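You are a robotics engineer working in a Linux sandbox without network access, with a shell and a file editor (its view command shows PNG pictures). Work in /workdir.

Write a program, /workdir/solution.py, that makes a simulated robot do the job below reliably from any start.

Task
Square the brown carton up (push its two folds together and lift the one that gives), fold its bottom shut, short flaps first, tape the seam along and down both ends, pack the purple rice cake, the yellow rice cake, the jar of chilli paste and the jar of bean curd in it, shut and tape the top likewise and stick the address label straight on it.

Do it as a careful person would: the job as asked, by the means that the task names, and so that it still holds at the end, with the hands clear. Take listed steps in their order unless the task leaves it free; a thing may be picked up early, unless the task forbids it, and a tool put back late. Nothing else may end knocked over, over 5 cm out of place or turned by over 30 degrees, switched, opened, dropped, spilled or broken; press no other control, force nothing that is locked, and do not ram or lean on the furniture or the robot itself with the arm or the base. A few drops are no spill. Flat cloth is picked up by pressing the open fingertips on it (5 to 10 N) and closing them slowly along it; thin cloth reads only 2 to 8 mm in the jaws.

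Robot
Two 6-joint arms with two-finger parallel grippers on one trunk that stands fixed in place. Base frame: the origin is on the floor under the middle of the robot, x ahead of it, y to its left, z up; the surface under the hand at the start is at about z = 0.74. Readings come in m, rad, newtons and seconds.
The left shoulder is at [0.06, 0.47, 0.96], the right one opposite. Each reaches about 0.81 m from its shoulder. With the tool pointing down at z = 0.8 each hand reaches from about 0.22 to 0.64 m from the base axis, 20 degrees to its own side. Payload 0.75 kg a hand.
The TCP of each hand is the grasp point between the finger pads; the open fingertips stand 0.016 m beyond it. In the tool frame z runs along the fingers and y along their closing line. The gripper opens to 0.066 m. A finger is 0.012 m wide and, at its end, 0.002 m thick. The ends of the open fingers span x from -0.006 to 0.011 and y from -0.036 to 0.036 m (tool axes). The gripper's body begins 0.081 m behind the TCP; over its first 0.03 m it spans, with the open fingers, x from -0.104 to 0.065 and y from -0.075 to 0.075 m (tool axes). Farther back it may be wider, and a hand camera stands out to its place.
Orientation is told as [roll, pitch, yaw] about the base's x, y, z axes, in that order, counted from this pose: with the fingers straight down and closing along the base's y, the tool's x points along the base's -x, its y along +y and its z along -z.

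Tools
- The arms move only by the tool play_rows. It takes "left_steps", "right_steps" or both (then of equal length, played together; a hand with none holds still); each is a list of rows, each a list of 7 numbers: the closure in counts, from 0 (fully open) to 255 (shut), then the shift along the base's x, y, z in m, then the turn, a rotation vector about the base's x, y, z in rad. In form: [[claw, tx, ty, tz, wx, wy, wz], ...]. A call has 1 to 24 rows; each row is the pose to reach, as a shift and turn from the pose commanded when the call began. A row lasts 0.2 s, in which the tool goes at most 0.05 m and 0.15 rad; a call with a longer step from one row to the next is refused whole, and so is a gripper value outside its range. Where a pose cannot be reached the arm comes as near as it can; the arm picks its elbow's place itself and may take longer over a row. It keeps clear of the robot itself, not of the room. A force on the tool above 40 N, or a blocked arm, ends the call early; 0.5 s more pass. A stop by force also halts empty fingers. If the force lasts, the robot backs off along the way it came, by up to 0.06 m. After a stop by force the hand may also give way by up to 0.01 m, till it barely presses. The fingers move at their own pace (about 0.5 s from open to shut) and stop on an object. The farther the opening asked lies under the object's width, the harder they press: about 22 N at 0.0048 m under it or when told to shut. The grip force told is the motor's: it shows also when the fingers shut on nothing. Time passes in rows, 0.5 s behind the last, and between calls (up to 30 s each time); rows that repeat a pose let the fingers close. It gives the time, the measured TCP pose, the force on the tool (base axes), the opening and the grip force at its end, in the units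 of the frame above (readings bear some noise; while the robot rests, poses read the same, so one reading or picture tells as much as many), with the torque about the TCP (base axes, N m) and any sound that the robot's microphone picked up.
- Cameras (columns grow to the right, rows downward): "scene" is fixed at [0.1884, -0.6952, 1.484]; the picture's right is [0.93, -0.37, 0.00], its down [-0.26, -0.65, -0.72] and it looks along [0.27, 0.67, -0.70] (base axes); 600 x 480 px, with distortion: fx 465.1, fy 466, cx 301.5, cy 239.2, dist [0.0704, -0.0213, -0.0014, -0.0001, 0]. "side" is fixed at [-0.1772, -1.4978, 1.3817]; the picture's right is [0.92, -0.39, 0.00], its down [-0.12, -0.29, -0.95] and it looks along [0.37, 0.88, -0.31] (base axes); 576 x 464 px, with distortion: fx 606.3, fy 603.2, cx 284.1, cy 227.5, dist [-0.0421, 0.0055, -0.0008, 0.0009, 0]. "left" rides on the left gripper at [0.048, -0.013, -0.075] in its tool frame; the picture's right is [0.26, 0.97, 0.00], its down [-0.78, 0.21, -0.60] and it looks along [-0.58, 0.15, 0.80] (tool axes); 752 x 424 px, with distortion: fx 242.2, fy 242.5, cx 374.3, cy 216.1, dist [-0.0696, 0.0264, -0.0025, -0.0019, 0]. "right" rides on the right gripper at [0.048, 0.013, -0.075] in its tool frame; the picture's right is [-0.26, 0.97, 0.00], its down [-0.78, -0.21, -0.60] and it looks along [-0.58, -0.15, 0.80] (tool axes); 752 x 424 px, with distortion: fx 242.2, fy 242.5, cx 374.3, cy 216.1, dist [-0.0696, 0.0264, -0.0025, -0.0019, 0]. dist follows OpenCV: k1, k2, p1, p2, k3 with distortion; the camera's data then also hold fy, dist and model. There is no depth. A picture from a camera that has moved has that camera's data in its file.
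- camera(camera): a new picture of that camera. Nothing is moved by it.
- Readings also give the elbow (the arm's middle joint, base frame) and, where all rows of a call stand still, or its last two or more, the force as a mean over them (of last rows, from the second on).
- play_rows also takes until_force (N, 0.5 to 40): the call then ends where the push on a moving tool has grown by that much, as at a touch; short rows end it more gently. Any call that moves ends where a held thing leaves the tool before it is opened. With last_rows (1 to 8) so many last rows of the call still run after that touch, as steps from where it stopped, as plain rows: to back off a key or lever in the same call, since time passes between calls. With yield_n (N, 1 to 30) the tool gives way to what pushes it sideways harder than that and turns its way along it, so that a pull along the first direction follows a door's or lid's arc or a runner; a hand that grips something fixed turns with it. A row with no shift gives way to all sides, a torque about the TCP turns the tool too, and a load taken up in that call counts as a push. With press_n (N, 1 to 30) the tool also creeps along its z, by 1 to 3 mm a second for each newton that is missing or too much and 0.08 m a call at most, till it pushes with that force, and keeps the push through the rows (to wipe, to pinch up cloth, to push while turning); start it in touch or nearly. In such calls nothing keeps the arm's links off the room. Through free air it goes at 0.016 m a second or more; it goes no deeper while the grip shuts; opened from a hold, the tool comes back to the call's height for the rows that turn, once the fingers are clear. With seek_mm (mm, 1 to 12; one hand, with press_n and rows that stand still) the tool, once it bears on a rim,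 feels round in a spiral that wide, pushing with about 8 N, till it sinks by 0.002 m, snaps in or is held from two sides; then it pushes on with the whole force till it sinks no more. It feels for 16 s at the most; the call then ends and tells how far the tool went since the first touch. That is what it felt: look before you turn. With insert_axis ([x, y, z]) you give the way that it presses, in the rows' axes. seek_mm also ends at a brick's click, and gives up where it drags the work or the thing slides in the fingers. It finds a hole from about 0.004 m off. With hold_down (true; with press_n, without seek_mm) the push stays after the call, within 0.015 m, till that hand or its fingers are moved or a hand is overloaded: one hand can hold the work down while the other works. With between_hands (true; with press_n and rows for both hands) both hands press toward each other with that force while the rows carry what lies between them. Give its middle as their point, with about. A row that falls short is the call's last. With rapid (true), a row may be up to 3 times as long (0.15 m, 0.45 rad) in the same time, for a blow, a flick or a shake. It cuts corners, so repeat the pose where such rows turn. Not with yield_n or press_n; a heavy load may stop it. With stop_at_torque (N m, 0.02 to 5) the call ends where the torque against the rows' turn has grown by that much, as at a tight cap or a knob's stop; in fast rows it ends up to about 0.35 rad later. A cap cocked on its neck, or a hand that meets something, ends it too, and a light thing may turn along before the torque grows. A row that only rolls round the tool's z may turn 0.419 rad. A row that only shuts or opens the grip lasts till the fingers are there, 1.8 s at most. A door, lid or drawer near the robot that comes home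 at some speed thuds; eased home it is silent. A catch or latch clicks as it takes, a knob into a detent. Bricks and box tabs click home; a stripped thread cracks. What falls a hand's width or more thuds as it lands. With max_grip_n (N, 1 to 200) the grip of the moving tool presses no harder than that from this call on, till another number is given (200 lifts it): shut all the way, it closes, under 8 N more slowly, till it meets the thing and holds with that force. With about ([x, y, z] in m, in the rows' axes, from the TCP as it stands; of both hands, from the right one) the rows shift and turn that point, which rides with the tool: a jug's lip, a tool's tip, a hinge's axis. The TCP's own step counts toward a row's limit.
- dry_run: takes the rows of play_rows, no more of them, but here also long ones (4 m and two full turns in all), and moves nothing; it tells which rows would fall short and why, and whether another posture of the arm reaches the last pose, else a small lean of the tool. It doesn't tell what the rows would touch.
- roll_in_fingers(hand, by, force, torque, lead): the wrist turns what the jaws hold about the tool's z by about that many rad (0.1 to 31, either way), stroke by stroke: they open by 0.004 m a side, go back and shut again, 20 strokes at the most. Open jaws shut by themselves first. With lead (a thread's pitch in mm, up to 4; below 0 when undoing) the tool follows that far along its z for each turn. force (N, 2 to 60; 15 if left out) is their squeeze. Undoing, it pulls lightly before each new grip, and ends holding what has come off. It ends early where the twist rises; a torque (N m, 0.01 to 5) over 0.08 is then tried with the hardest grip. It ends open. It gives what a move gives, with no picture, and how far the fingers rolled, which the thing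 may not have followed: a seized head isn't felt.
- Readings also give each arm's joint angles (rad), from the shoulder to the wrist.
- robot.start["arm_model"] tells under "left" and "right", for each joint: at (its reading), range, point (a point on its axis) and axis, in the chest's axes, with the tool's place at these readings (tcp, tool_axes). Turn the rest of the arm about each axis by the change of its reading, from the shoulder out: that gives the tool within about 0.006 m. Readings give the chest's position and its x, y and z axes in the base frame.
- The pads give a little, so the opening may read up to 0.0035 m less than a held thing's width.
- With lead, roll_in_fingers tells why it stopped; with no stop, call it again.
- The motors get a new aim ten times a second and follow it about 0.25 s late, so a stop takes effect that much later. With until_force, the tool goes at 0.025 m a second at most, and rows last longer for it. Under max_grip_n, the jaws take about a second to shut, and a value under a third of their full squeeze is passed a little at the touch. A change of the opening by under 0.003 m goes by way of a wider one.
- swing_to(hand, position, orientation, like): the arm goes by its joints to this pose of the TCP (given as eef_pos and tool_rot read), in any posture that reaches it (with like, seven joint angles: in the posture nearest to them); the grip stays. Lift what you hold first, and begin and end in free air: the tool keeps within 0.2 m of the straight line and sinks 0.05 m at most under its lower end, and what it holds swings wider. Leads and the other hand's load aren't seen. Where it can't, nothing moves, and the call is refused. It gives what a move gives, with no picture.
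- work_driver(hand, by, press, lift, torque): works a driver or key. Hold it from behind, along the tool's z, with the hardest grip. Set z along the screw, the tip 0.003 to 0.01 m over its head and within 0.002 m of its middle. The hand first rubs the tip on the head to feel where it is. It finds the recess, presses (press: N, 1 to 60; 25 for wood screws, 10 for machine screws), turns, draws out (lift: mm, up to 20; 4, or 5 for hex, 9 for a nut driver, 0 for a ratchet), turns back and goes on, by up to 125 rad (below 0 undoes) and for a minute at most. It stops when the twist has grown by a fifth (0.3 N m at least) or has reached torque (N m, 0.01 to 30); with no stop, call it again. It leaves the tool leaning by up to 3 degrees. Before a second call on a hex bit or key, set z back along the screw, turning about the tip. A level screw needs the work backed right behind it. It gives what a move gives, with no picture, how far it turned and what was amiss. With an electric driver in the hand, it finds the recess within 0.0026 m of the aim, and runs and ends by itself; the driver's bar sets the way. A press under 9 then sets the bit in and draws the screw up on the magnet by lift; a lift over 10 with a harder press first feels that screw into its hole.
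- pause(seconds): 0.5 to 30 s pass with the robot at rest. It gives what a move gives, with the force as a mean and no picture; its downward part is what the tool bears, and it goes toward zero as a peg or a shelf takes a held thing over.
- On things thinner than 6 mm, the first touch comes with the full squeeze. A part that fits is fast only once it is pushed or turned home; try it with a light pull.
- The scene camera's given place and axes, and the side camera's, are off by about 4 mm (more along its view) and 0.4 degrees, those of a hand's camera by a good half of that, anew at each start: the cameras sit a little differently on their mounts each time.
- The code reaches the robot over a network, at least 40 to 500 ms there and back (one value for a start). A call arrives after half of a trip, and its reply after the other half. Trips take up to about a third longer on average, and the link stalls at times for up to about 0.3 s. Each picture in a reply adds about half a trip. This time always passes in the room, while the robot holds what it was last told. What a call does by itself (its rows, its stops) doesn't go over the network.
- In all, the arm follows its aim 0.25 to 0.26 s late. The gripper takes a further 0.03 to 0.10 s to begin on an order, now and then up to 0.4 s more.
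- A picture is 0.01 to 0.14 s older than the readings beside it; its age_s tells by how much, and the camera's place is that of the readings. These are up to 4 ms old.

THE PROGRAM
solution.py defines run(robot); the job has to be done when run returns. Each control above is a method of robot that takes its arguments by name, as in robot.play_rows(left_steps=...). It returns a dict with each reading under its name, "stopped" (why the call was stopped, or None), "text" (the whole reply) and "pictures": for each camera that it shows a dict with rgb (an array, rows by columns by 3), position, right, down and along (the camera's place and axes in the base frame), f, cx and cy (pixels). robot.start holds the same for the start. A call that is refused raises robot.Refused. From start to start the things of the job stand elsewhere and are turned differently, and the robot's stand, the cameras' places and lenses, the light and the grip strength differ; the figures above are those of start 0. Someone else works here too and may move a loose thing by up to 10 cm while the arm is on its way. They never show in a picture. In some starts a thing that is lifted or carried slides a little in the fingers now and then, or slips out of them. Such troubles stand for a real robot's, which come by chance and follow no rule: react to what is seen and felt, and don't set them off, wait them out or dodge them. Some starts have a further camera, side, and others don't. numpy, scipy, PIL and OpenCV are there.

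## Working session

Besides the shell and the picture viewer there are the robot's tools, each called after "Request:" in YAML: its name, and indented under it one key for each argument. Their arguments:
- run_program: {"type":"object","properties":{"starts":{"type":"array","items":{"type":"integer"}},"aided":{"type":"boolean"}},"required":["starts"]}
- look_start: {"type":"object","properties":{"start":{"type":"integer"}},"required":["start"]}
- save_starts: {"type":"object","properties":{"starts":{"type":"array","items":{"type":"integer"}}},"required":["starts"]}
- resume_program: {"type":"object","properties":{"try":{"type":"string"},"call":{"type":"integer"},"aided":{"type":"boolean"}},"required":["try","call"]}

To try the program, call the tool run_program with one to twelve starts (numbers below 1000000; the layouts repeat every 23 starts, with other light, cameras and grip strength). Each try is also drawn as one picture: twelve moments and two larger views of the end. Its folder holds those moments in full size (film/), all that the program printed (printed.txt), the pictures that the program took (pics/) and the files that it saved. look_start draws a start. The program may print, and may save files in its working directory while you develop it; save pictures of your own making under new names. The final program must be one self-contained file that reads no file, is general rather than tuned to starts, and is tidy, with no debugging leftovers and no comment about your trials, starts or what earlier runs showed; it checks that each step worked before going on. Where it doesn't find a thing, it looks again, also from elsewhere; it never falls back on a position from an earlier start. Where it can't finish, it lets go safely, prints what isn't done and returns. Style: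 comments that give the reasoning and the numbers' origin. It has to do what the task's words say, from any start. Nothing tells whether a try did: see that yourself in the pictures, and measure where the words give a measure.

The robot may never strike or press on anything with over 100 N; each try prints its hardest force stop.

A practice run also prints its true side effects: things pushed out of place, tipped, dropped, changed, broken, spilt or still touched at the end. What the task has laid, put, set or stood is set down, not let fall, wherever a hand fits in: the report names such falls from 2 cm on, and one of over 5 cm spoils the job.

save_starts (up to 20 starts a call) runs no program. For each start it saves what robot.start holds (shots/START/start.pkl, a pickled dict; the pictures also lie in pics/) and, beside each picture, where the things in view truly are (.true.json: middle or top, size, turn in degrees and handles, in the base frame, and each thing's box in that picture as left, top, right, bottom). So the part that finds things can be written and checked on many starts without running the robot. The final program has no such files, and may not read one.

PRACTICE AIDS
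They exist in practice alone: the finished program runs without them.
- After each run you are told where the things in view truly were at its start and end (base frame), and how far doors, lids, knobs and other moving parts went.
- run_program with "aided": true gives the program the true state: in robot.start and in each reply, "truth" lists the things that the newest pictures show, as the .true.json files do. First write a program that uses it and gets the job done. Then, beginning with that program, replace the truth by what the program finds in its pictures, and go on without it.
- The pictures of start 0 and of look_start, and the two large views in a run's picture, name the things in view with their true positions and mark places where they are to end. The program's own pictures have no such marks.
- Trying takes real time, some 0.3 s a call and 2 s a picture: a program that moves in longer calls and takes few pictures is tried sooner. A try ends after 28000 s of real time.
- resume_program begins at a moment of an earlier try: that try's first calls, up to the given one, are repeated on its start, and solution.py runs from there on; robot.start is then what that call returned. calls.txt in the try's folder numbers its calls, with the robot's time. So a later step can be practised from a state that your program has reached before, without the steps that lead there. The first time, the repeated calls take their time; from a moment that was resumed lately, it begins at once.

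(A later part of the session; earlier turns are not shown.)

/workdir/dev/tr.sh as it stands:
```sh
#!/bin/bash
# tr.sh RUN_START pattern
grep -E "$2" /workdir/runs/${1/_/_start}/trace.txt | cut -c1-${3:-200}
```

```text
truly, at the start (base frame, m): purple rice cake middle [0.302, 0.14, 0.758], turned -17.0 degrees; brown carton inside top [0.306, -0.095, 0.828], turned -75.0 degrees; yellow rice cake middle [0.348, 0.354, 0.758], turned 13.0 degrees; jar of chilli paste middle [0.438, 0.12, 0.769], turned -119.0 degrees; jar of bean curd middle [0.63, 0.11, 0.769], turned -45.0 degrees; address label middle [0.471, 0.295, 0.815], turned -85.0 degrees; label feeder middle [0.497, 0.297, 0.777], turned -85.0 degrees; brown carton left wall middle [0.344, -0.048, 0.749], turned to 2.0 degrees (shut 90.0, open 0.0); brown carton left bottom flap middle [0.253, -0.073, 0.749], turned to 0.0 degrees (shut 90.0, open 0.0); brown carton front bottom flap middle [0.258, -0.108, 0.742], turned to 0.0 degrees (shut 90.0, open 0.0); brown carton left top flap middle [0.436, -0.023, 0.749], turned to 0.0 degrees (shut 90.0, open 0.0); brown carton front top flap middle [0.449, -0.056, 0.742], turned to 0.0 degrees (shut 90.0, open 0.0); brown carton back wall middle [0.398, -0.246, 0.752], turned to 178.0 degrees (shut 90.0, open 0.0); brown carton back bottom flap middle [0.303, -0.272, 0.752], turned to 0.0 degrees (shut 90.0, open 0.0); brown carton back top flap middle [0.494, -0.22, 0.752], turned to 0.0 degrees (shut 90.0, open 0.0); brown carton right wall middle [0.408, -0.28, 0.745], turned to 2.0 degrees (shut 90.0, open 0.0)
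truly, at the end (base frame, m): brown carton middle [0.345, -0.084, 0.797], turned 153.0 degrees; purple rice cake middle [0.327, -0.04, 0.765], turned 67.0 degrees; brown carton inside top [0.385, -0.007, 0.748], turned 153.0 degrees; yellow rice cake middle [0.363, 0.035, 0.765], turned 62.0 degrees; jar of chilli paste middle [0.433, -0.089, 0.776], turned -144.0 degrees; jar of bean curd middle [0.458, -0.016, 0.776], turned -21.0 degrees; address label middle [0.414, 0.03, 0.855], turned -116.0 degrees; red tape gun middle [0.446, -0.466, 0.769], turned 7.0 degrees; label feeder middle [0.497, 0.297, 0.777], turned -85.0 degrees; brown carton front top flap middle [0.365, -0.046, 0.853], turned to 90.1 degrees (shut 90.0, open 0.0); brown carton right top flap middle [0.315, 0.03, 0.849], turned to 90.0 degrees (shut 90.0, open 0.0); brown carton back top flap middle [0.404, 0.032, 0.853], turned to 90.3 degrees (shut 90.0, open 0.0); brown carton right wall middle [0.276, 0.049, 0.797], turned to 89.3 degrees (shut 90.0, open 0.0); brown carton back wall middle [0.423, 0.071, 0.797], turned to 90.7 degrees (shut 90.0, open 0.0)
truly, parts that move: brown carton left wall turns from 90 (shut) to 0 (open) degrees: 2 at the start, 2 to 93.7 on the way, 89.3 at the end; brown carton left bottom flap turns from 90 (shut) to 0 (open) degrees: 0 at the start, 0 to 151.1 on the way, 89.7 at the end; brown carton front bottom flap turns from 90 (shut) to 0 (open) degrees: 0 at the start, -2.5 to 90.3 on the way, 90 at the end; brown carton left top flap turns from 90 (shut) to 0 (open) degrees: 0 at the start, 0 to 99.2 on the way, 90 at the end; brown carton front top flap turns from 90 (shut) to 0 (open) degrees: 0 at the start, -50.8 to 90.3 on the way, 90.1 at the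 end; brown carton back wall turns from 90 (shut) to 0 (open) degrees: 178 at the start, 45 to 178 on the way, 90.7 at the end; brown carton back bottom flap turns from 90 (shut) to 0 (open) degrees: 0 at the start, 0 to 90.3 on the way, 90 at the end; brown carton back top flap turns from 90 (shut) to 0 (open) degrees: 0 at the start, -45.8 to 90.3 on the way, 90.3 at the end
   6 find label feeder NOT FOUND [0.471 0.295 5.   ]
  18 find leaflet [ 0.77 -0.18 12.  ] err 45,36,8 
survey@10 clear@33 square@80 stand@94 bottom@135  289 find tape gun [ 0.45 -0.47  3.94] err 11,-5,-1 134/0.86
 311 ! take_gun:56 stopped in row 10 (right hand): the held thing left the tool; the commanded pose is now the measured one
 311 (take_gun:56) the right hand lost what it held
 311 FAILED in tape1  tape:220 tape:56
 345 find tape gun [ 0.45 -0.48  2.47] err 13,-5,-1 118/0.80
tape1@248 over@273  624 ! put_in:36 stopped in row 1 (left hand): the held thing left the tool; the commanded pose is now the measured one
 624 (put_in:36) the left hand lost what it held
 624 FAILED in pack  pack:63 pack:36
pack@363 top@392 tape2@477 1008 label ('3,-13,-1', array([-0.,  0., -2., -5.])) true ('24,34,55', -89, 38)
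1013 label ('6,7,-3', array([-1.,  1., -3., -7.])) true ('26,49,57', -90, 37)
1017 label ('6,-5,1', array([ 1., -0., -4., -5.])) true ('27,42,57', -89, 37)
1053 label ('8,8', array([1.])) true ('10,48,0', -89, 0)
label@527

start 11: the program ran to its end; ended at 307 s after 166 calls; force stops 0; side effects: pc carton front bottom is still touched; picture: runs/073_start11/film.png
truly, at the start (base frame, m): purple rice cake middle [0.327, 0.215, 0.758], turned 73.0 degrees; brown carton inside top [0.307, -0.025, 0.828], turned -72.0 degrees; yellow rice cake middle [0.289, 0.351, 0.758], turned 104.0 degrees; jar of chilli paste middle [0.463, 0.211, 0.769], turned 165.0 degrees; jar of bean curd middle [0.542, 0.175, 0.769], turned 178.0 degrees; address label middle [0.523, 0.341, 0.815], turned -84.0 degrees; brown carton left wall middle [0.344, 0.023, 0.749], turned to 2.0 degrees (shut 90.0, open 0.0); brown carton left top flap middle [0.434, 0.052, 0.749], turned to 0.0 degrees (shut 90.0, open 0.0); brown carton left bottom flap middle [0.253, -0.005, 0.749], turned to 0.0 degrees (shut 90.0, open 0.0); brown carton front top flap middle [0.449, 0.02, 0.742], turned to 0.0 degrees (shut 90.0, open 0.0); brown carton front bottom flap middle [0.26, -0.04, 0.742], turned to 0.0 degrees (shut 90.0, open 0.0); label feeder middle [0.549, 0.343, 0.777], turned -84.0 degrees; brown carton back wall middle [0.406, -0.172, 0.752], turned to 178.0 degrees (shut 90.0, open 0.0); brown carton back top flap middle [0.5, -0.142, 0.752], turned to 0.0 degrees (shut 90.0, open 0.0); brown carton back bottom flap middle [0.312, -0.202, 0.752], turned to 0.0 degrees (shut 90.0, open 0.0); brown carton right wall middle [0.417, -0.206, 0.745], turned to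 2.0 degrees (shut 90.0, open 0.0)
truly, at the end (base frame, m): brown carton middle [0.349, -0.126, 0.881], turned -34.0 degrees; purple rice cake middle [0.327, 0.215, 0.758], turned 73.0 degrees; brown carton inside top [0.397, -0.054, 0.931], turned -34.0 degrees; yellow rice cake middle [0.359, 0.338, 0.758], turned 60.0 degrees; jar of chilli paste middle [0.392, 0.449, 0.769], turned 132.0 degrees; jar of bean curd middle [0.542, 0.175, 0.769], turned 178.0 degrees; address label middle [0.523, 0.341, 0.815], turned -84.0 degrees; brown carton front bottom flap middle [0.353, -0.12, 0.98], turned to 9.9 degrees (shut 90.0, open 0.0); brown carton right bottom flap middle [0.47, -0.101, 0.952], turned to 64.3 degrees (shut 90.0, open 0.0); brown carton back bottom flap middle [0.451, 0.014, 0.98], turned to 0.6 degrees (shut 90.0, open 0.0); brown carton left bottom flap middle [0.334, -0.013, 0.932], turned to 91.1 degrees (shut 90.0, open 0.0); brown carton right wall middle [0.501, -0.124, 0.881], turned to 87.8 degrees (shut 90.0, open 0.0); brown carton left wall middle [0.299, 0.013, 0.881], turned to 87.8 degrees (shut 90.0, open 0.0); brown carton back wall middle [0.451, 0.015, 0.881], turned to 92.2 degrees (shut 90.0, open 0.0); brown carton front top flap middle [0.349, -0.126, 0.783], turned to -0.5 degrees (shut 90.0, open 0.0); brown carton right top flap middle [0.501, -0.124, 0.786], turned to 0.2 degrees (shut 90.0, open 0.0)
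truly, parts that move: brown carton left wall turns from 90 (shut) to 0 (open) degrees: 2 at the start, 2 to 135 on the way, 87.8 at the end; brown carton left top flap turns from 90 (shut) to 0 (open) degrees: 0 at the start, 0 to 0 on the way, 0 at the end; brown carton left bottom flap turns from 90 (shut) to 0 (open) degrees: 0 at the start, -6.3 to 151.8 on the way, 91.1 at the end; brown carton front top flap turns from 90 (shut) to 0 (open) degrees: 0 at the start, -0.5 to 1.7 on the way, -0.5 at the end; brown carton front bottom flap turns from 90 (shut) to 0 (open) degrees: 0 at the start, -2 to 9.9 on the way, 9.9 at the end; brown carton back wall turns from 90 (shut) to 0 (open) degrees: 178 at the start, 45 to 178 on the way, 92.2 at the end; brown carton back top flap turns from 90 (shut) to 0 (open) degrees: 0 at the start, 0 to 4.3 on the way, 1.3 at the end; brown carton back bottom flap turns from 90 (shut) to 0 (open) degrees: 0 at the start, 0 to 5.6 on the way, 0.6 at the end
survey@7 clear@28 square@73 stand@87  206 (fold_long_flaps:48) a long flap jams on a short one
 206 FAILED in bottom  fold:98 fold:48
 292 (fold_long_flaps:48) a long flap jams on a short one
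 292 FAILED in bottom  fold:98 fold:48
 306 (drag_by_flap:71) the right hand is held up on its way
 306 FAILED in bottom  fold:88 fold:71

start 12: the program ran to its end; ended at 688 s after 426 calls; force stops 1, the hardest at 44 N; side effects: none; picture: runs/073_start12/film.png
truly, at the start (base frame, m): brown carton middle [0.268, -0.081, 0.742], turned -84.0 degrees; purple rice cake middle [0.284, 0.106, 0.758], turned -84.0 degrees; brown carton inside top [0.219, -0.086, 0.828], turned -84.0 degrees; yellow rice cake middle [0.315, 0.249, 0.758], turned 160.0 degrees; jar of chilli paste middle [0.469, 0.104, 0.769], turned -98.0 degrees; jar of bean curd middle [0.545, -0.028, 0.769], turned -179.0 degrees; address label middle [0.549, 0.219, 0.815], turned -93.0 degrees; brown carton left top flap middle [0.359, -0.037, 0.749], turned to 0.0 degrees (shut 90.0, open 0.0); brown carton front top flap middle [0.367, -0.071, 0.742], turned to 0.0 degrees (shut 90.0, open 0.0); brown carton left wall middle [0.265, -0.046, 0.749], turned to 2.0 degrees (shut 90.0, open 0.0); brown carton back top flap middle [0.383, -0.24, 0.752], turned to 0.0 degrees (shut 90.0, open 0.0); brown carton left bottom flap middle [0.17, -0.056, 0.749], turned to 0.0 degrees (shut 90.0, open 0.0); brown carton back wall middle [0.285, -0.25, 0.752], turned to 178.0 degrees (shut 90.0, open 0.0); brown carton front bottom flap middle [0.17, -0.091, 0.742], turned to 0.0 degrees (shut 90.0, open 0.0); brown carton right top flap middle [0.383, -0.276, 0.745], turned to -0.0 degrees (shut 90.0, open 0.0); brown carton right wall middle [0.289, -0.285, 0.745], turned to 2.0 degrees (shut 90.0, open 0.0)
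truly, at the end (base frame, m): brown carton middle [0.375, -0.194, 0.881], turned -15.0 degrees; purple rice cake middle [0.503, 0.378, 0.758], turned 62.0 degrees; brown carton inside top [0.399, -0.11, 0.931], turned -15.0 degrees; yellow rice cake middle [0.315, 0.249, 0.758], turned 160.0 degrees; jar of chilli paste middle [0.405, 0.315, 0.769], turned -126.0 degrees; jar of bean curd middle [0.407, 0.222, 0.769], turned -94.0 degrees; address label middle [0.549, 0.219, 0.815], turned -93.0 degrees; brown carton right bottom flap middle [0.478, -0.131, 0.931], turned to 92.3 degrees (shut 90.0, open 0.0); brown carton left bottom flap middle [0.325, -0.092, 0.932], turned to 91.7 degrees (shut 90.0, open 0.0); brown carton front bottom flap middle [0.387, -0.152, 0.937], turned to 89.7 degrees (shut 90.0, open 0.0); brown carton right wall middle [0.519, -0.144, 0.881], turned to 87.8 degrees (shut 90.0, open 0.0); brown carton left wall middle [0.284, -0.079, 0.881], turned to 87.8 degrees (shut 90.0, open 0.0); brown carton back bottom flap middle [0.416, -0.07, 0.937], turned to 90.3 degrees (shut 90.0, open 0.0); brown carton right top flap middle [0.519, -0.144, 0.787], turned to 0.3 degrees (shut 90.0, open 0.0); brown carton back wall middle [0.428, -0.028, 0.881], turned to 92.2 degrees (shut 90.0, open 0.0); brown carton left top flap middle [0.284, -0.079, 0.787], turned to -0.1 degrees (shut 90.0, open 0.0)
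truly, parts that move: brown carton left top flap turns from 90 (shut) to 0 (open) degrees: 0 at the start, -0.2 to 0.1 on the way, -0.1 at the end; brown carton front top flap turns from 90 (shut) to 0 (open) degrees: 0 at the start, -0.1 to 3.9 on the way, 0.5 at the end; brown carton left wall turns from 90 (shut) to 0 (open) degrees: 2 at the start, 2 to 135 on the way, 87.8 at the end; brown carton back top flap turns from 90 (shut) to 0 (open) degrees: 0 at the start, -1 to 8.2 on the way, 2.1 at the end; brown carton left bottom flap turns from 90 (shut) to 0 (open) degrees: 0 at the start, -0.8 to 153 on the way, 91.7 at the end; brown carton back wall turns from 90 (shut) to 0 (open) degrees: 178 at the start, 45 to 178 on the way, 92.2 at the end; brown carton front bottom flap turns from 90 (shut) to 0 (open) degrees: 0 at the start, -0.5 to 90.3 on the way, 89.7 at the end; brown carton right top flap turns from 90 (shut) to 0 (open) degrees: -0 at the start, -0 to 0.5 on the way, 0.3 at the end
survey@7 clear@45   86 ! slide_flat:32 stopped in row 3 (right hand): the force on the tool passed its limit at 44 N (the readings are from after the stop); the commanded pose is now the measured one
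square@93 stand@108 bottom@144  386 bare ['110,2', '-122,-12', '-122,-46', '122,-12', '122,-30']
 386 (tape_shut:224) the tape leaves a part of the seam bare
 386 FAILED in tape1  tape:224
 538 bare ['-122,-46', '122,-12', '122,-30']
 538 (tape_shut:224) the tape leaves a part of the seam bare
 538 FAILED in tape1  tape:224
 686 bare ['-122,-46', '122,-12', '122,-30']
 686 (tape_shut:224) the tape leaves a part of the seam bare
 686 FAILED in tape1  tape:224

start 14: the program ran to its end; ended at 51 s after 34 calls; force stops 0; side effects: none; picture: runs/073_start14/film.png
truly, at the start (base frame, m): brown carton middle [0.369, -0.099, 0.742], turned -96.0 degrees; purple rice cake middle [0.296, 0.112, 0.758], turned 103.0 degrees; brown carton inside top [0.319, -0.094, 0.828], turned -96.0 degrees; yellow rice cake middle [0.406, 0.332, 0.758], turned 145.0 degrees; jar of chilli paste middle [0.331, 0.205, 0.769], turned -95.0 degrees; jar of bean curd middle [0.616, 0.048, 0.769], turned 50.0 degrees; address label middle [0.56, 0.173, 0.815], turned -64.0 degrees; brown carton left wall middle [0.372, -0.064, 0.749], turned to 2.0 degrees (shut 90.0, open 0.0); brown carton left top flap middle [0.467, -0.074, 0.749], turned to 0.0 degrees (shut 90.0, open 0.0); brown carton front top flap middle [0.467, -0.109, 0.742], turned to 0.0 degrees (shut 90.0, open 0.0); brown carton left bottom flap middle [0.278, -0.055, 0.749], turned to 0.0 degrees (shut 90.0, open 0.0); brown carton front bottom flap middle [0.27, -0.089, 0.742], turned to 0.0 degrees (shut 90.0, open 0.0); brown carton back wall middle [0.352, -0.268, 0.752], turned to 178.0 degrees (shut 90.0, open 0.0); brown carton back top flap middle [0.45, -0.278, 0.752], turned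 to 0.0 degrees (shut 90.0, open 0.0); brown carton back bottom flap middle [0.253, -0.258, 0.752], turned to 0.0 degrees (shut 90.0, open 0.0); brown carton right wall middle [0.348, -0.304, 0.745], turned to 2.0 degrees (shut 90.0, open 0.0)
truly, at the end (base frame, m): brown carton middle [0.369, -0.099, 0.742], turned -96.0 degrees; purple rice cake middle [0.541, 0.333, 0.758], turned -4.0 degrees; brown carton inside top [0.319, -0.094, 0.828], turned -96.0 degrees; yellow rice cake middle [0.406, 0.332, 0.758], turned 145.0 degrees; jar of chilli paste middle [0.331, 0.205, 0.769], turned -95.0 degrees; jar of bean curd middle [0.616, 0.048, 0.769], turned 50.0 degrees; address label middle [0.56, 0.173, 0.815], turned -64.0 degrees; label feeder middle [0.584, 0.184, 0.777], turned -64.0 degrees; brown carton right wall middle [0.348, -0.304, 0.745], turned to 2.0 degrees (shut 90.0, open 0.0); brown carton back wall middle [0.352, -0.268, 0.752], turned to 178.0 degrees (shut 90.0, open 0.0); brown carton right bottom flap middle [0.254, -0.294, 0.745], turned to -0.0 degrees (shut 90.0, open 0.0); brown carton back bottom flap middle [0.253, -0.258, 0.752], turned to 0.0 degrees (shut 90.0, open 0.0); brown carton right top flap middle [0.442, -0.313, 0.745], turned to -0.0 degrees (shut 90.0, open 0.0); brown carton back top flap middle [0.45, -0.278, 0.752], turned to 0.0 degrees (shut 90.0, open 0.0); red tape gun middle [0.517, -0.514, 0.769], turned 1.0 degrees
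truly, parts that move: brown carton left wall turns from 90 (shut) to 0 (open) degrees: 2 at the start, 2 to 2 on the way, 2 at the end; brown carton left top flap turns from 90 (shut) to 0 (open) degrees: 0 at the start, 0 to 0 on the way, 0 at the end; brown carton front top flap turns from 90 (shut) to 0 (open) degrees: 0 at the start, 0 to 0 on the way, 0 at the end; brown carton left bottom flap turns from 90 (shut) to 0 (open) degrees: 0 at the start, 0 to 0 on the way, 0 at the end; brown carton front bottom flap turns from 90 (shut) to 0 (open) degrees: 0 at the start, 0 to 0 on the way, 0 at the end; brown carton back wall turns from 90 (shut) to 0 (open) degrees: 178 at the start, 178 to 178 on the way, 178 at the end; brown carton back top flap turns from 90 (shut) to 0 (open) degrees: 0 at the start, 0 to 0 on the way, 0 at the end; brown carton back bottom flap turns from 90 (shut) to 0 (open) degrees: 0 at the start, 0 to 0 on the way, 0 at the end
survey@7   38 (pick:94) the fingers have no room round the jar of bean curd
  38 FAILED in clear  goods:161 goods:149 goods:94
  44 (pick:94) the fingers have no room round the jar of bean curd
  44 FAILED in clear  goods:161 goods:149 goods:94
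  50 (pick:94) the fingers have no room round the jar of bean curd
  50 FAILED in clear  goods:161 goods:149 goods:94

start 16: the program ran to its end; ended at 813 s after 453 calls; force stops 0; side effects: none; picture: runs/073_start16/film.png
truly, at the start (base frame, m): brown carton middle [0.41, -0.015, 0.742], turned -90.0 degrees; purple rice cake middle [0.335, 0.185, 0.758], turned -87.0 degrees; brown carton inside top [0.36, -0.015, 0.828], turned -90.0 degrees; yellow rice cake middle [0.302, 0.298, 0.758], turned -35.0 degrees; jar of chilli paste middle [0.42, 0.278, 0.769], turned 174.0 degrees; jar of bean curd middle [0.616, 0.156, 0.769], turned 180.0 degrees; address label middle [0.515, 0.285, 0.815], turned -90.0 degrees; brown carton left bottom flap middle [0.315, 0.02, 0.749], turned to 0.0 degrees (shut 90.0, open 0.0); brown carton front bottom flap middle [0.311, -0.015, 0.742], turned to 0.0 degrees (shut 90.0, open 0.0); brown carton left wall middle [0.41, 0.02, 0.749], turned to 2.0 degrees (shut 90.0, open 0.0); brown carton back bottom flap middle [0.311, -0.185, 0.752], turned to 0.0 degrees (shut 90.0, open 0.0); brown carton back wall middle [0.41, -0.185, 0.752], turned to 178.0 degrees (shut 90.0, open 0.0); brown carton left top flap middle [0.505, 0.02, 0.749], turned to 0.0 degrees (shut 90.0, open 0.0); brown carton front top flap middle [0.509, -0.015, 0.742], turned to 0.0 degrees (shut 90.0, open 0.0); brown carton right bottom flap middle [0.315, -0.22, 0.745], turned to -0.0 degrees (shut 90.0, open 0.0); brown carton right wall middle [0.41, -0.22, 0.745], turned to 2.0 degrees (shut 90.0, open 0.0)
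truly, at the end (base frame, m): brown carton middle [0.34, -0.092, 0.797], turned 150.0 degrees; purple rice cake middle [0.325, -0.033, 0.765], turned -122.0 degrees; brown carton inside top [0.384, -0.017, 0.748], turned 150.0 degrees; yellow rice cake middle [0.373, 0.031, 0.765], turned 60.0 degrees; jar of chilli paste middle [0.434, -0.095, 0.776], turned 114.0 degrees; jar of bean curd middle [0.458, -0.024, 0.776], turned 165.0 degrees; address label middle [0.407, 0.014, 0.855], turned -119.0 degrees; red tape gun middle [0.432, -0.421, 0.769], turned 11.0 degrees; label feeder middle [0.542, 0.285, 0.777], turned -90.0 degrees; brown carton front top flap middle [0.361, -0.055, 0.853], turned to 90.2 degrees (shut 90.0, open 0.0); brown carton left top flap middle [0.451, -0.057, 0.849], turned to 90.0 degrees (shut 90.0, open 0.0); brown carton right top flap middle [0.315, 0.023, 0.849], turned to 90.0 degrees (shut 90.0, open 0.0)
truly, parts that move: brown carton left bottom flap turns from 90 (shut) to 0 (open) degrees: 0 at the start, -1.4 to 155 on the way, 89.7 at the end; brown carton front bottom flap turns from 90 (shut) to 0 (open) degrees: 0 at the start, -3.8 to 90.4 on the way, 90 at the end; brown carton left wall turns from 90 (shut) to 0 (open) degrees: 2 at the start, 2 to 135 on the way, 89.5 at the end; brown carton back bottom flap turns from 90 (shut) to 0 (open) degrees: 0 at the start, 0 to 90.4 on the way, 90 at the end; brown carton back wall turns from 90 (shut) to 0 (open) degrees: 178 at the start, 45 to 178 on the way, 90.5 at the end; brown carton left top flap turns from 90 (shut) to 0 (open) degrees: 0 at the start, -1.5 to 112.5 on the way, 90 at the end; brown carton front top flap turns from 90 (shut) to 0 (open) degrees: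 0 at the start, -54.6 to 90.3 on the way, 90.2 at the end; brown carton right bottom flap turns from 90 (shut) to 0 (open) degrees: -0 at the start, -1.5 to 154.9 on the way, 89.7 at the end
survey@7 clear@20 square@67 stand@82 bottom@113  209 find tape gun [ 0.44 -0.44  8.19] err 11,-13,-2 115/0.82
 211 find tape gun [ 0.43 -0.44  9.22] err 8,-9,-1 102/0.78
tape1@199 over@213  428 find yellow rice cake NOT FOUND [ 0.302  0.298 55.   ]
 438 find yellow rice cake NOT FOUND [ 0.302  0.298 55.   ]
pack@293 top@320  608 find tape gun [ 0.44 -0.44 10.52] err 12,-15,-1 121/0.85
 611 find tape gun [ 0.44 -0.44 10.71] err 10,-10,-1 103/0.79
tape2@408  774 label ('5,8,11', array([-2.,  3., -8., -7.])) true ('28,56,69', 89, 35)
 777 label ('7,2,5', array([ 1., -1., -5., -7.])) true ('27,46,66', -88, 36)
 809 label ('5,-2', array([1.])) true ('5,40,0', -89, 0)
label@453
```

```bash
cd /workdir; for r in 073_0 073_12; do echo == $r; dev/tr.sh $r 'align|true lay|bare|lay_near|carton \[' 150 | head -60; done
```

```text
== 073_0
   5 find flat carton [  0.43  -0.18 -90.39] err 4,9,-0 960/0.96
  61 find flat carton [  0.44  -0.14 -89.27] err 1,8,-0 419/0.99
  64 find flat carton [  0.44  -0.14 -89.13] err 2,7,-0 425/0.95
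 112 carton [ 0.445 -0.142] [-92.  93.] 307/0.85 true u1 v0 yaw1 tilt0 bbf=0 btf=0 bw=88 lbf=0 ltf=0 lw=92 rbf=0 rtf=0 rw=92
 142 carton [ 0.402 -0.079] [-94.  -1.  -1.  -1.  -3.] 396/0.96 true u16 v-2 yaw1 tilt90 bbf=0 bw=86 fbf=0 lbf=-0 ltf=0 lw=94 rbf=1 rtf=0 rw=94
 171 carton [ 0.406 -0.077] [-94.  90.  90.  -1.  -2.] 448/0.97 true u5 v-3 yaw-0 tilt90 bbf=0 bw=90 fbf=0 lbf=93 ltf=0 lw=90 rbf=93 rtf=0 rw=90
 186 carton [ 0.39  -0.077] [-35.  90.  90.  -1.  -2.] 365/0.94 true u0 v0 yaw2 tilt90 bbf=0 bw=92 fbf=0 ftf=-0 lbf=93 ltf=0 lw=88 rbf=93 rw=88
 213 carton [ 0.39  -0.073] [-37.  90.  90.  53.  52.] 416/0.94 true u0 v-5 yaw2 tilt90 bbf=53 bw=92 fbf=53 ftf=1 lbf=93 ltf=0 lw=88 rbf=93 rw=88
 256 align moved 0,0,5 left over -4,0,-2
 266    true lay_far_wall:142 ('65,1,24', array([3., 2.]))
 274    true lay_top:149 ('56,-7,13', array([-2.,  2.]))
 280    true lay_top:151 ('-78,-5,13', array([-2.,  2.]))
 293 #165 lay_near_wall:161 r p327.5,-27.5,974.1 e-4,1,-2 F0,1,-3 w22
 295    true lay_near_wall:162 ('-64,-7,13', array([-4.,  1.]))
 295 #167 lay_near_wall:162 r p330.5,-25.8,954.2 e-1,3,3 F0,1,9 w23
 296    true lay_near_wall:162 ('-65,-10,14', array([-5.,  1.]))
 296 #169 lay_near_wall:162 r p328.7,-27.9,954.2 e-3,0,0 F2,-4,2 w23
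 299 #170 lay_near_wall:163 r p265.9,19.3,920.4 e-1,0,-5 F-2,7,-2 w22
 300 #171 lay_near_wall:165 l p434.8,-42.9,936.5 e-6,-3,0 F-2,2,18 w66
 302    true lay_near_wall:166 ('-135,-9,-36', array([-6.,  2.]))
 302 #173 lay_near_wall:166 r p285.2,3.7,920.8 e1,-3,-4 F-6,9,-3 w24
 306 #174 lay_near_wall:167 r p273.2,14.1,919.3 e-1,0,-6 F-2,9,-4 w25
 308    true lay_near_wall:168 ('-136,-8,-63', array([-13.,  -2.]))
 308 #176 lay_near_wall:168 r p289.4,2.6,895.8 e3,-2,6 F-9,7,0 w25
 311    true lay_near_wall:169 ('-150,-5,-51', array([-10.,   1.]))
 311 #178 lay_near_wall:169 r p286.9,9.3,902.8 e1,4,11 F-7,9,3 w25
 314 #179 lay_near_wall:170 r p264.9,19.0,985.2 e-1,-1,-2 F0,-7,-8 w24
 345 carton [ 0.388 -0.075] [-36.  90.  90.  90.  89.] 406/0.96 true u1 v-2 yaw2 tilt90 bbf=90 bw=92 fbf=90 ftf=1 lbf=93 ltf=0 lw=88 rbf=94 rw=88
 348 #192 bare_spots:194 l p293.7,-2.0,935.2 e3,4,-2 F2,-2,1 w66 | r p488.2,-147.1,935.5 e2,-2,-2 F-4,-1,-2 w66
 348 bare ['110,2', '-122,-46', '122,-12', '122,-30']
 348 (tape_shut:224) the tape leaves a part of the seam bare
 358 carton [ 0.389 -0.075] [-35.  90.  90.  90.  88.] 407/0.97 true u1 v-2 yaw1 tilt90 bbf=90 bw=92 fbf=90 ftf=1 lbf=93 ltf=0 lw=88 rbf=94 rw=88
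 404 align moved 0,5,7 left over -3,-2,-3
 416    true lay_far_wall:142 ('77,4,30', array([0., 1.]))
 424    true lay_top:149 ('55,-9,13', array([-3.,  2.]))
 430    true lay_top:151 ('-83,-5,13', array([-3.,  1.]))
 443 #254 lay_near_wall:161 r p330.2,-30.4,982.4 e-1,1,6 F1,0,-2 w22
 445    true lay_near_wall:162 ('-70,-6,12', array([-4.,  0.]))
 445 #256 lay_near_wall:162 r p330.9,-29.1,959.2 e0,2,8 F0,1,5 w22
 446    true lay_near_wall:162 ('-72,-9,13', array([-4.,  1.]))
 446 #258 lay_near_wall:162 r p325.9,-29.8,958.1 e-6,1,-1 F0,-4,-1 w23
 449 #259 lay_near_wall:163 r p266.0,18.1,932.2 e0,2,3 F-1,8,-3 w22
 450 #260 lay_near_wall:165 l p436.0,-41.9,936.5 e-5,-1,0 F-3,3,15 w66
 452    true lay_near_wall:166 ('-133,-3,-22', array([-4.,  1.]))
 452 #262 lay_near_wall:166 r p286.2,2.4,933.4 e3,-1,4 F-7,12,-3 w24
 456 #263 lay_near_wall:167 r p272.5,12.2,935.2 e-1,2,6 F-1,6,-3 w24
 459    true lay_near_wall:168 ('-138,-4,-32', array([-13.,  -5.]))
 459 #265 lay_near_wall:168 r p299.6,7.7,930.4 e14,6,36 F-10,11,13 w26
 461    true lay_near_wall:169 ('-143,-7,-24', array([-10.,   0.]))
 461 #267 lay_near_wall:169 r p296.2,6.4,929.5 e11,5,33 F-6,4,10 w25
 464 #268 lay_near_wall:170 r p267.9,15.4,993.2 e3,-1,6 F0,-6,-7 w22
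 496 carton [ 0.392 -0.079] [-35.  90.  90.  90.  85.] 400/0.95 true u0 v-3 yaw1 tilt90 bbf=90 bw=92 fbf=90 ftf=1 lbf=93 ltf=0 lw=88 rbf=93 rw=88
 499 #281 bare_spots:194 l p295.8,-8.0,934.9 e2,1,-2 F2,-2,1 w66 | r p490.8,-150.7,933.0 e1,-3,-4 F-3,-1,-1 w66
 499 bare ['-122,-46']
 499 (tape_shut:224) the tape leaves a part of the seam bare
 510 carton [ 0.391 -0.078] [-35.  90.  90.  90.  82.] 402/0.95 true u1 v-3 yaw1 tilt90 bbf=90 bw=92 fbf=90 ftf=1 lbf=93 ltf=0 lw=88 rbf=93 rw=88
 554 align moved 0,8,5 left over -3,-1,-1
 563    true lay_far_wall:142 ('76,4,24', array([1., 0.]))
 571    true lay_top:149 ('56,-7,13', array([-2.,  1.]))
 577    true lay_top:151 ('-79,-4,13', array([-2.,  1.]))
== 073_12
   4 find flat carton [  0.27  -0.16 -83.26] err -4,10,1 602/0.99
  96 find flat carton [  0.44  -0.14 -89.56]  426/0.98
  99 find flat carton [  0.44  -0.14 -89.67] err -1,4,0 459/0.94
 146 carton [ 0.441 -0.134] [-88.  93.] 284/0.80 true u0 v7 yaw0 tilt0 bbf=0 btf=-0 bw=88 lbf=-0 ltf=-0 lw=92 rbf=-0 rtf=0 rw=92
 174 carton [ 0.405 -0.081] [-90.  -3.  -0.  -2.  -3.] 349/0.95 true u3 v2 yaw-1 tilt90 bbf=0 bw=89 fbf=0 ftf=1 lbf=-1 ltf=-0 lw=91 rbf=2 rtf=0 rw=91
 205 carton [ 0.408 -0.077] [-90.  90.  90.  -0.  -4.] 396/0.93 true u2 v1 yaw-1 tilt90 bbf=0 bw=90 fbf=-0 lbf=92 ltf=-0 lw=90 rbf=93 rtf=0 rw=90
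 222 carton [ 0.387 -0.08 ] [-35.  90.  90.  -1.  -2.] 416/0.94 true u0 v3 yaw2 tilt90 bbf=0 bw=92 fbf=0 ftf=-0 lbf=92 ltf=-0 lw=88 rbf=93 rw=88
 249 carton [ 0.386 -0.079] [-37.  90.  90.  51.  50.] 414/0.97 true u1 v2 yaw1 tilt90 bbf=53 bw=92 fbf=53 ftf=2 lbf=92 ltf=-0 lw=88 rbf=93 rw=88
 293 align moved 0,-18,4 left over 0,0,-1
 295 align moved 0,0,0 left over -1,3,-1
 305    true lay_far_wall:142 ('65,-1,24', array([1., 5.]))
 312    true lay_top:149 ('61,-9,14', array([-2.,  5.]))
 318    true lay_top:151 ('-80,-5,14', array([-4.,  5.]))
 330 #197 lay_near_wall:161 r p325.0,-31.0,980.5 e-1,2,4 F1,0,-3 w22
 332    true lay_near_wall:162 ('-84,-2,14', array([-7.,  2.]))
 332 #199 lay_near_wall:162 r p322.8,-28.9,952.6 e-3,4,2 F0,0,4 w22
 335 #200 lay_near_wall:163 r p260.7,20.1,928.2 e-1,5,5 F0,2,-3 w22
 336 #201 lay_near_wall:165 l p431.2,-45.9,938.1 e-4,0,-2 F-1,3,14 w66
 337    true lay_near_wall:166 ('-135,6,-23', array([-8.,  0.]))
 337 #203 lay_near_wall:166 r p288.0,-3.9,923.8 e9,-6,0 F-4,7,-5 w24
 339    true lay_near_wall:166 ('-135,2,-26', array([-14.,  -3.]))
 339 #205 lay_near_wall:166 r p294.4,-9.0,925.6 e7,-5,2 F-6,12,-2 w25
 340    true lay_near_wall:166 ('-135,5,-29', array([-21.,  -5.]))
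 340 #207 lay_near_wall:166 r p299.6,-13.8,926.7 e5,-5,3 F-6,11,-3 w27
 341    true lay_near_wall:166 ('-136,5,-30', array([-21.,  -5.]))
 341 #209 lay_near_wall:166 r p301.7,-14.5,927.8 e2,-1,4 F-6,11,-3 w27
 345 #210 lay_near_wall:167 r p287.5,-4.3,921.1 e-2,1,-2 F1,8,-4 w24
 347    true lay_near_wall:168 ('-145,8,-64', array([-39.,   1.]))
 347 #212 lay_near_wall:168 r p318.8,-27.3,896.0 e17,-13,7 F-5,4,-2 w27
 350    true lay_near_wall:169 ('-164,5,-49', array([-37.,  13.]))
 350 #214 lay_near_wall:169 r p314.2,-21.1,893.3 e13,-6,3 F-4,8,-2 w27
 353 #215 lay_near_wall:170 r p282.5,-0.8,989.1 e1,-1,2 F-1,-6,-7 w22
 383 carton [ 0.388 -0.108] [-24.  90.  90.  90.  83.] 393/0.93 true u5 v5 yaw2 tilt90 bbf=90 bw=92 fbf=90 ftf=1 lbf=92 ltf=-0 lw=88 rbf=92 rw=88
 386 #228 bare_spots:194 l p279.4,-59.7,942.4 e1,-1,5 F2,-4,1 w66 | r p494.9,-157.1,940.7 e-3,0,4 F-3,-1,-1 w66
 386 bare ['110,2', '-122,-12', '-122,-46', '122,-12', '122,-30']
 386 (tape_shut:224) the tape leaves a part of the seam bare
 396 carton [ 0.39  -0.111] [-24.  90.  90.  90.  71.] 402/0.95 true u2 v7 yaw2 tilt90 bbf=90 bw=92 fbf=90 ftf=1 lbf=92 ltf=-0 lw=88 rbf=92 rw=88
 444 align moved 0,-12,3 left over -4,-2,0
 449 align moved 0,0,0 left over -2,0,0
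 458    true lay_far_wall:142 ('74,15,23', array([-2.,  0.]))
 466    true lay_top:149 ('61,-5,14', array([-5.,  3.]))
 472    true lay_top:151 ('-87,-2,14', array([-5.,  3.]))
 484 #299 lay_near_wall:161 r p321.4,-76.6,976.3 e-1,3,0 F0,1,-2 w22
 486    true lay_near_wall:162 ('-85,5,13', array([-6.,  0.]))
 486 #301 lay_near_wall:162 r p317.6,-73.9,951.3 e-4,5,0 F0,1,5 w22
 489 #302 lay_near_wall:163 r p247.5,-44.6,921.2 e-1,1,-1 F0,0,-2 w22
 490 #303 lay_near_wall:165 l p425.4,-68.2,937.9 e-6,0,-2 F0,1,12 w66
 491    true lay_near_wall:166 ('-132,11,-17', array([-2.,  2.]))
 491 #305 lay_near_wall:166 r p275.5,-58.3,925.9 e7,-3,4 F-6,6,-4 w23
 492    true lay_near_wall:166 ('-132,10,-17', array([-4., -0.]))
 492 #307 lay_near_wall:166 r p277.7,-58.0,926.1 e2,0,4 F-8,7,-3 w23
 496 #308 lay_near_wall:167 r p262.2,-48.4,922.9 e-1,4,1 F0,1,-2 w24
 499    true lay_near_wall:168 ('-135,11,-33', array([-14.,  -5.]))
 499 #310 lay_near_wall:168 r p293.6,-49.9,917.8 e16,9,31 F-10,5,10 w25
 501    true lay_near_wall:169 ('-147,4,-48', array([-14.,   2.]))
 501 #312 lay_near_wall:169 r p280.4,-57.1,894.1 e3,2,5 F-7,5,-1 w25
 505 #313 lay_near_wall:170 r p253.3,-45.7,986.9 e-1,3,0 F0,-2,-6 w23
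 535 carton [ 0.391 -0.113] [-21.  90.  90.  82.  78.] 386/0.93 true u3 v6 yaw2 tilt90 bbf=90 bw=92 fbf=90 ftf=0 lbf=92 ltf=-0 lw=88 rbf=92 rw=88
 538 #326 bare_spots:194 l p279.7,-72.2,941.3 e0,-2,4 F2,-3,1 w66 | r p503.5,-158.9,938.6 e0,-3,2 F-3,-1,0 w66
 538 bare ['-122,-46', '122,-12', '122,-30']
```

```bash
cd /workdir; cat dev/show.py dev/crop.py; ls runs/073_start12/pics | grep png | tr '\n' ' '
```

```text
#!/usr/bin/env python3
"""show.py RUN_START pattern [n0 n1] [-c classes]: montage of a run's pictures"""
import sys,glob,os; sys.path[:0]=['/workdir/dev']
from vis import *
import argparse
ap=argparse.ArgumentParser(); ap.add_argument('run'); ap.add_argument('n',nargs='*'); ap.add_argument('-c',type=int,default=3); ap.add_argument('-s',type=float,default=0.65); ap.add_argument('-k',action='store_true'); a=ap.parse_args()
d=glob.glob('/workdir/runs/%s'%a.run.replace('_','_start'))[0]; fs=sorted(glob.glob(d+'/pics/*.png'),key=lambda f:int(os.path.basename(f).split('_')[0]))
if not a.n: print(' '.join(os.path.basename(f)[:-4].replace('_left','l').replace('_right','r').replace('_scene','s') for f in fs)); sys.exit()
sel=[]
for n in a.n:
    if ':' in n: sel+=fs[slice(*[int(x) if x else None for x in n.replace('m','-').split(':')])]
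    else: sel+=[f for f in fs if int(os.path.basename(f).split('_')[0])==int(n)]
ims=[]
for f in sel:
    name=f.split('_')[-1]; first=[g for g in fs if g.endswith(name)][0]; v=run_view(f,colour_cast(cam.load(first)['rgb']))
    for k in (False,True)[:1+a.k]:
        im=np.ascontiguousarray(draw(v,classes=k)); cv2.putText(im,os.path.basename(f)[:-4],(4,18),0,0.6,(255,0,255),2); ims.append(im)
sheet(ims,a.c,a.s)
#!/usr/bin/env python3
"""crop.py RUN_START n:x,y,w,h ... [-c cols] [-s scale]"""
import sys,glob,os; sys.path[:0]=['/workdir/dev']
from vis import *
import argparse
ap=argparse.ArgumentParser(); ap.add_argument('n',nargs='*'); ap.add_argument('-c',type=int,default=4); ap.add_argument('-s',type=float,default=2); a=ap.parse_args()
ims=[];box=None
for n in a.n:
    if '_' in n: d='/workdir/runs/'+n.replace('_','_start'); continue
    k,*b=n.split(':'); box=[int(x) for x in b[0].split(',')] if b else box
    f=glob.glob(d+'/pics/%03d_*.png'%int(k))[0]; im=cv2.imread(f)[:,:,::-1]; x,y,w,h=box
    im=cv2.resize(np.ascontiguousarray(im[y:y+h,x:x+w]),None,fx=a.s,fy=a.s,interpolation=cv2.INTER_CUBIC); cv2.putText(im,k,(4,18),0,0.6,(255,0,255),2); ims.append(im)
sheet(ims,a.c,1)
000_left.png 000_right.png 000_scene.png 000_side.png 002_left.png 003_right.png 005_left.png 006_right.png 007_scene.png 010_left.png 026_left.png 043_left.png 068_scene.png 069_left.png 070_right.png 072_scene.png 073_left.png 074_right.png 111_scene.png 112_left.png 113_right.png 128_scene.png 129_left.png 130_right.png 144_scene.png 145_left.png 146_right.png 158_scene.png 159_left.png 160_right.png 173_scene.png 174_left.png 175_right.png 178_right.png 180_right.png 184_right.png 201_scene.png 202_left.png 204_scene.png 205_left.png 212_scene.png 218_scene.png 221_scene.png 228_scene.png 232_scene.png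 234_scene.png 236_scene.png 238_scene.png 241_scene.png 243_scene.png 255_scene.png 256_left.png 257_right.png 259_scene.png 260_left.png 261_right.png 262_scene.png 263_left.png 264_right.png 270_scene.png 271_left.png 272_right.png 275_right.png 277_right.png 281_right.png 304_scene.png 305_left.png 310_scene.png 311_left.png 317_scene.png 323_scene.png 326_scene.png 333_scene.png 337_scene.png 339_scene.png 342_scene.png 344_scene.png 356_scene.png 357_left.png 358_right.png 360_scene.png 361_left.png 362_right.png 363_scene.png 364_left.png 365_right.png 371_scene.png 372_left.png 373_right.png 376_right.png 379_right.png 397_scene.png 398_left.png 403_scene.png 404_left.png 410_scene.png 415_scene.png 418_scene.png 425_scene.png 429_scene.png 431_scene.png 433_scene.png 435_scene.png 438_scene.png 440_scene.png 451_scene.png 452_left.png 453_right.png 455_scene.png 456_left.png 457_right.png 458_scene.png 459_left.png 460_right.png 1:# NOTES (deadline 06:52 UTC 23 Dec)
```

```bash
cd /workdir; python3 dev/show.py 073_12 228 232 236 238 241 243 -c 3 -s 0.9
```

```text
(864, 1620, 3)
```

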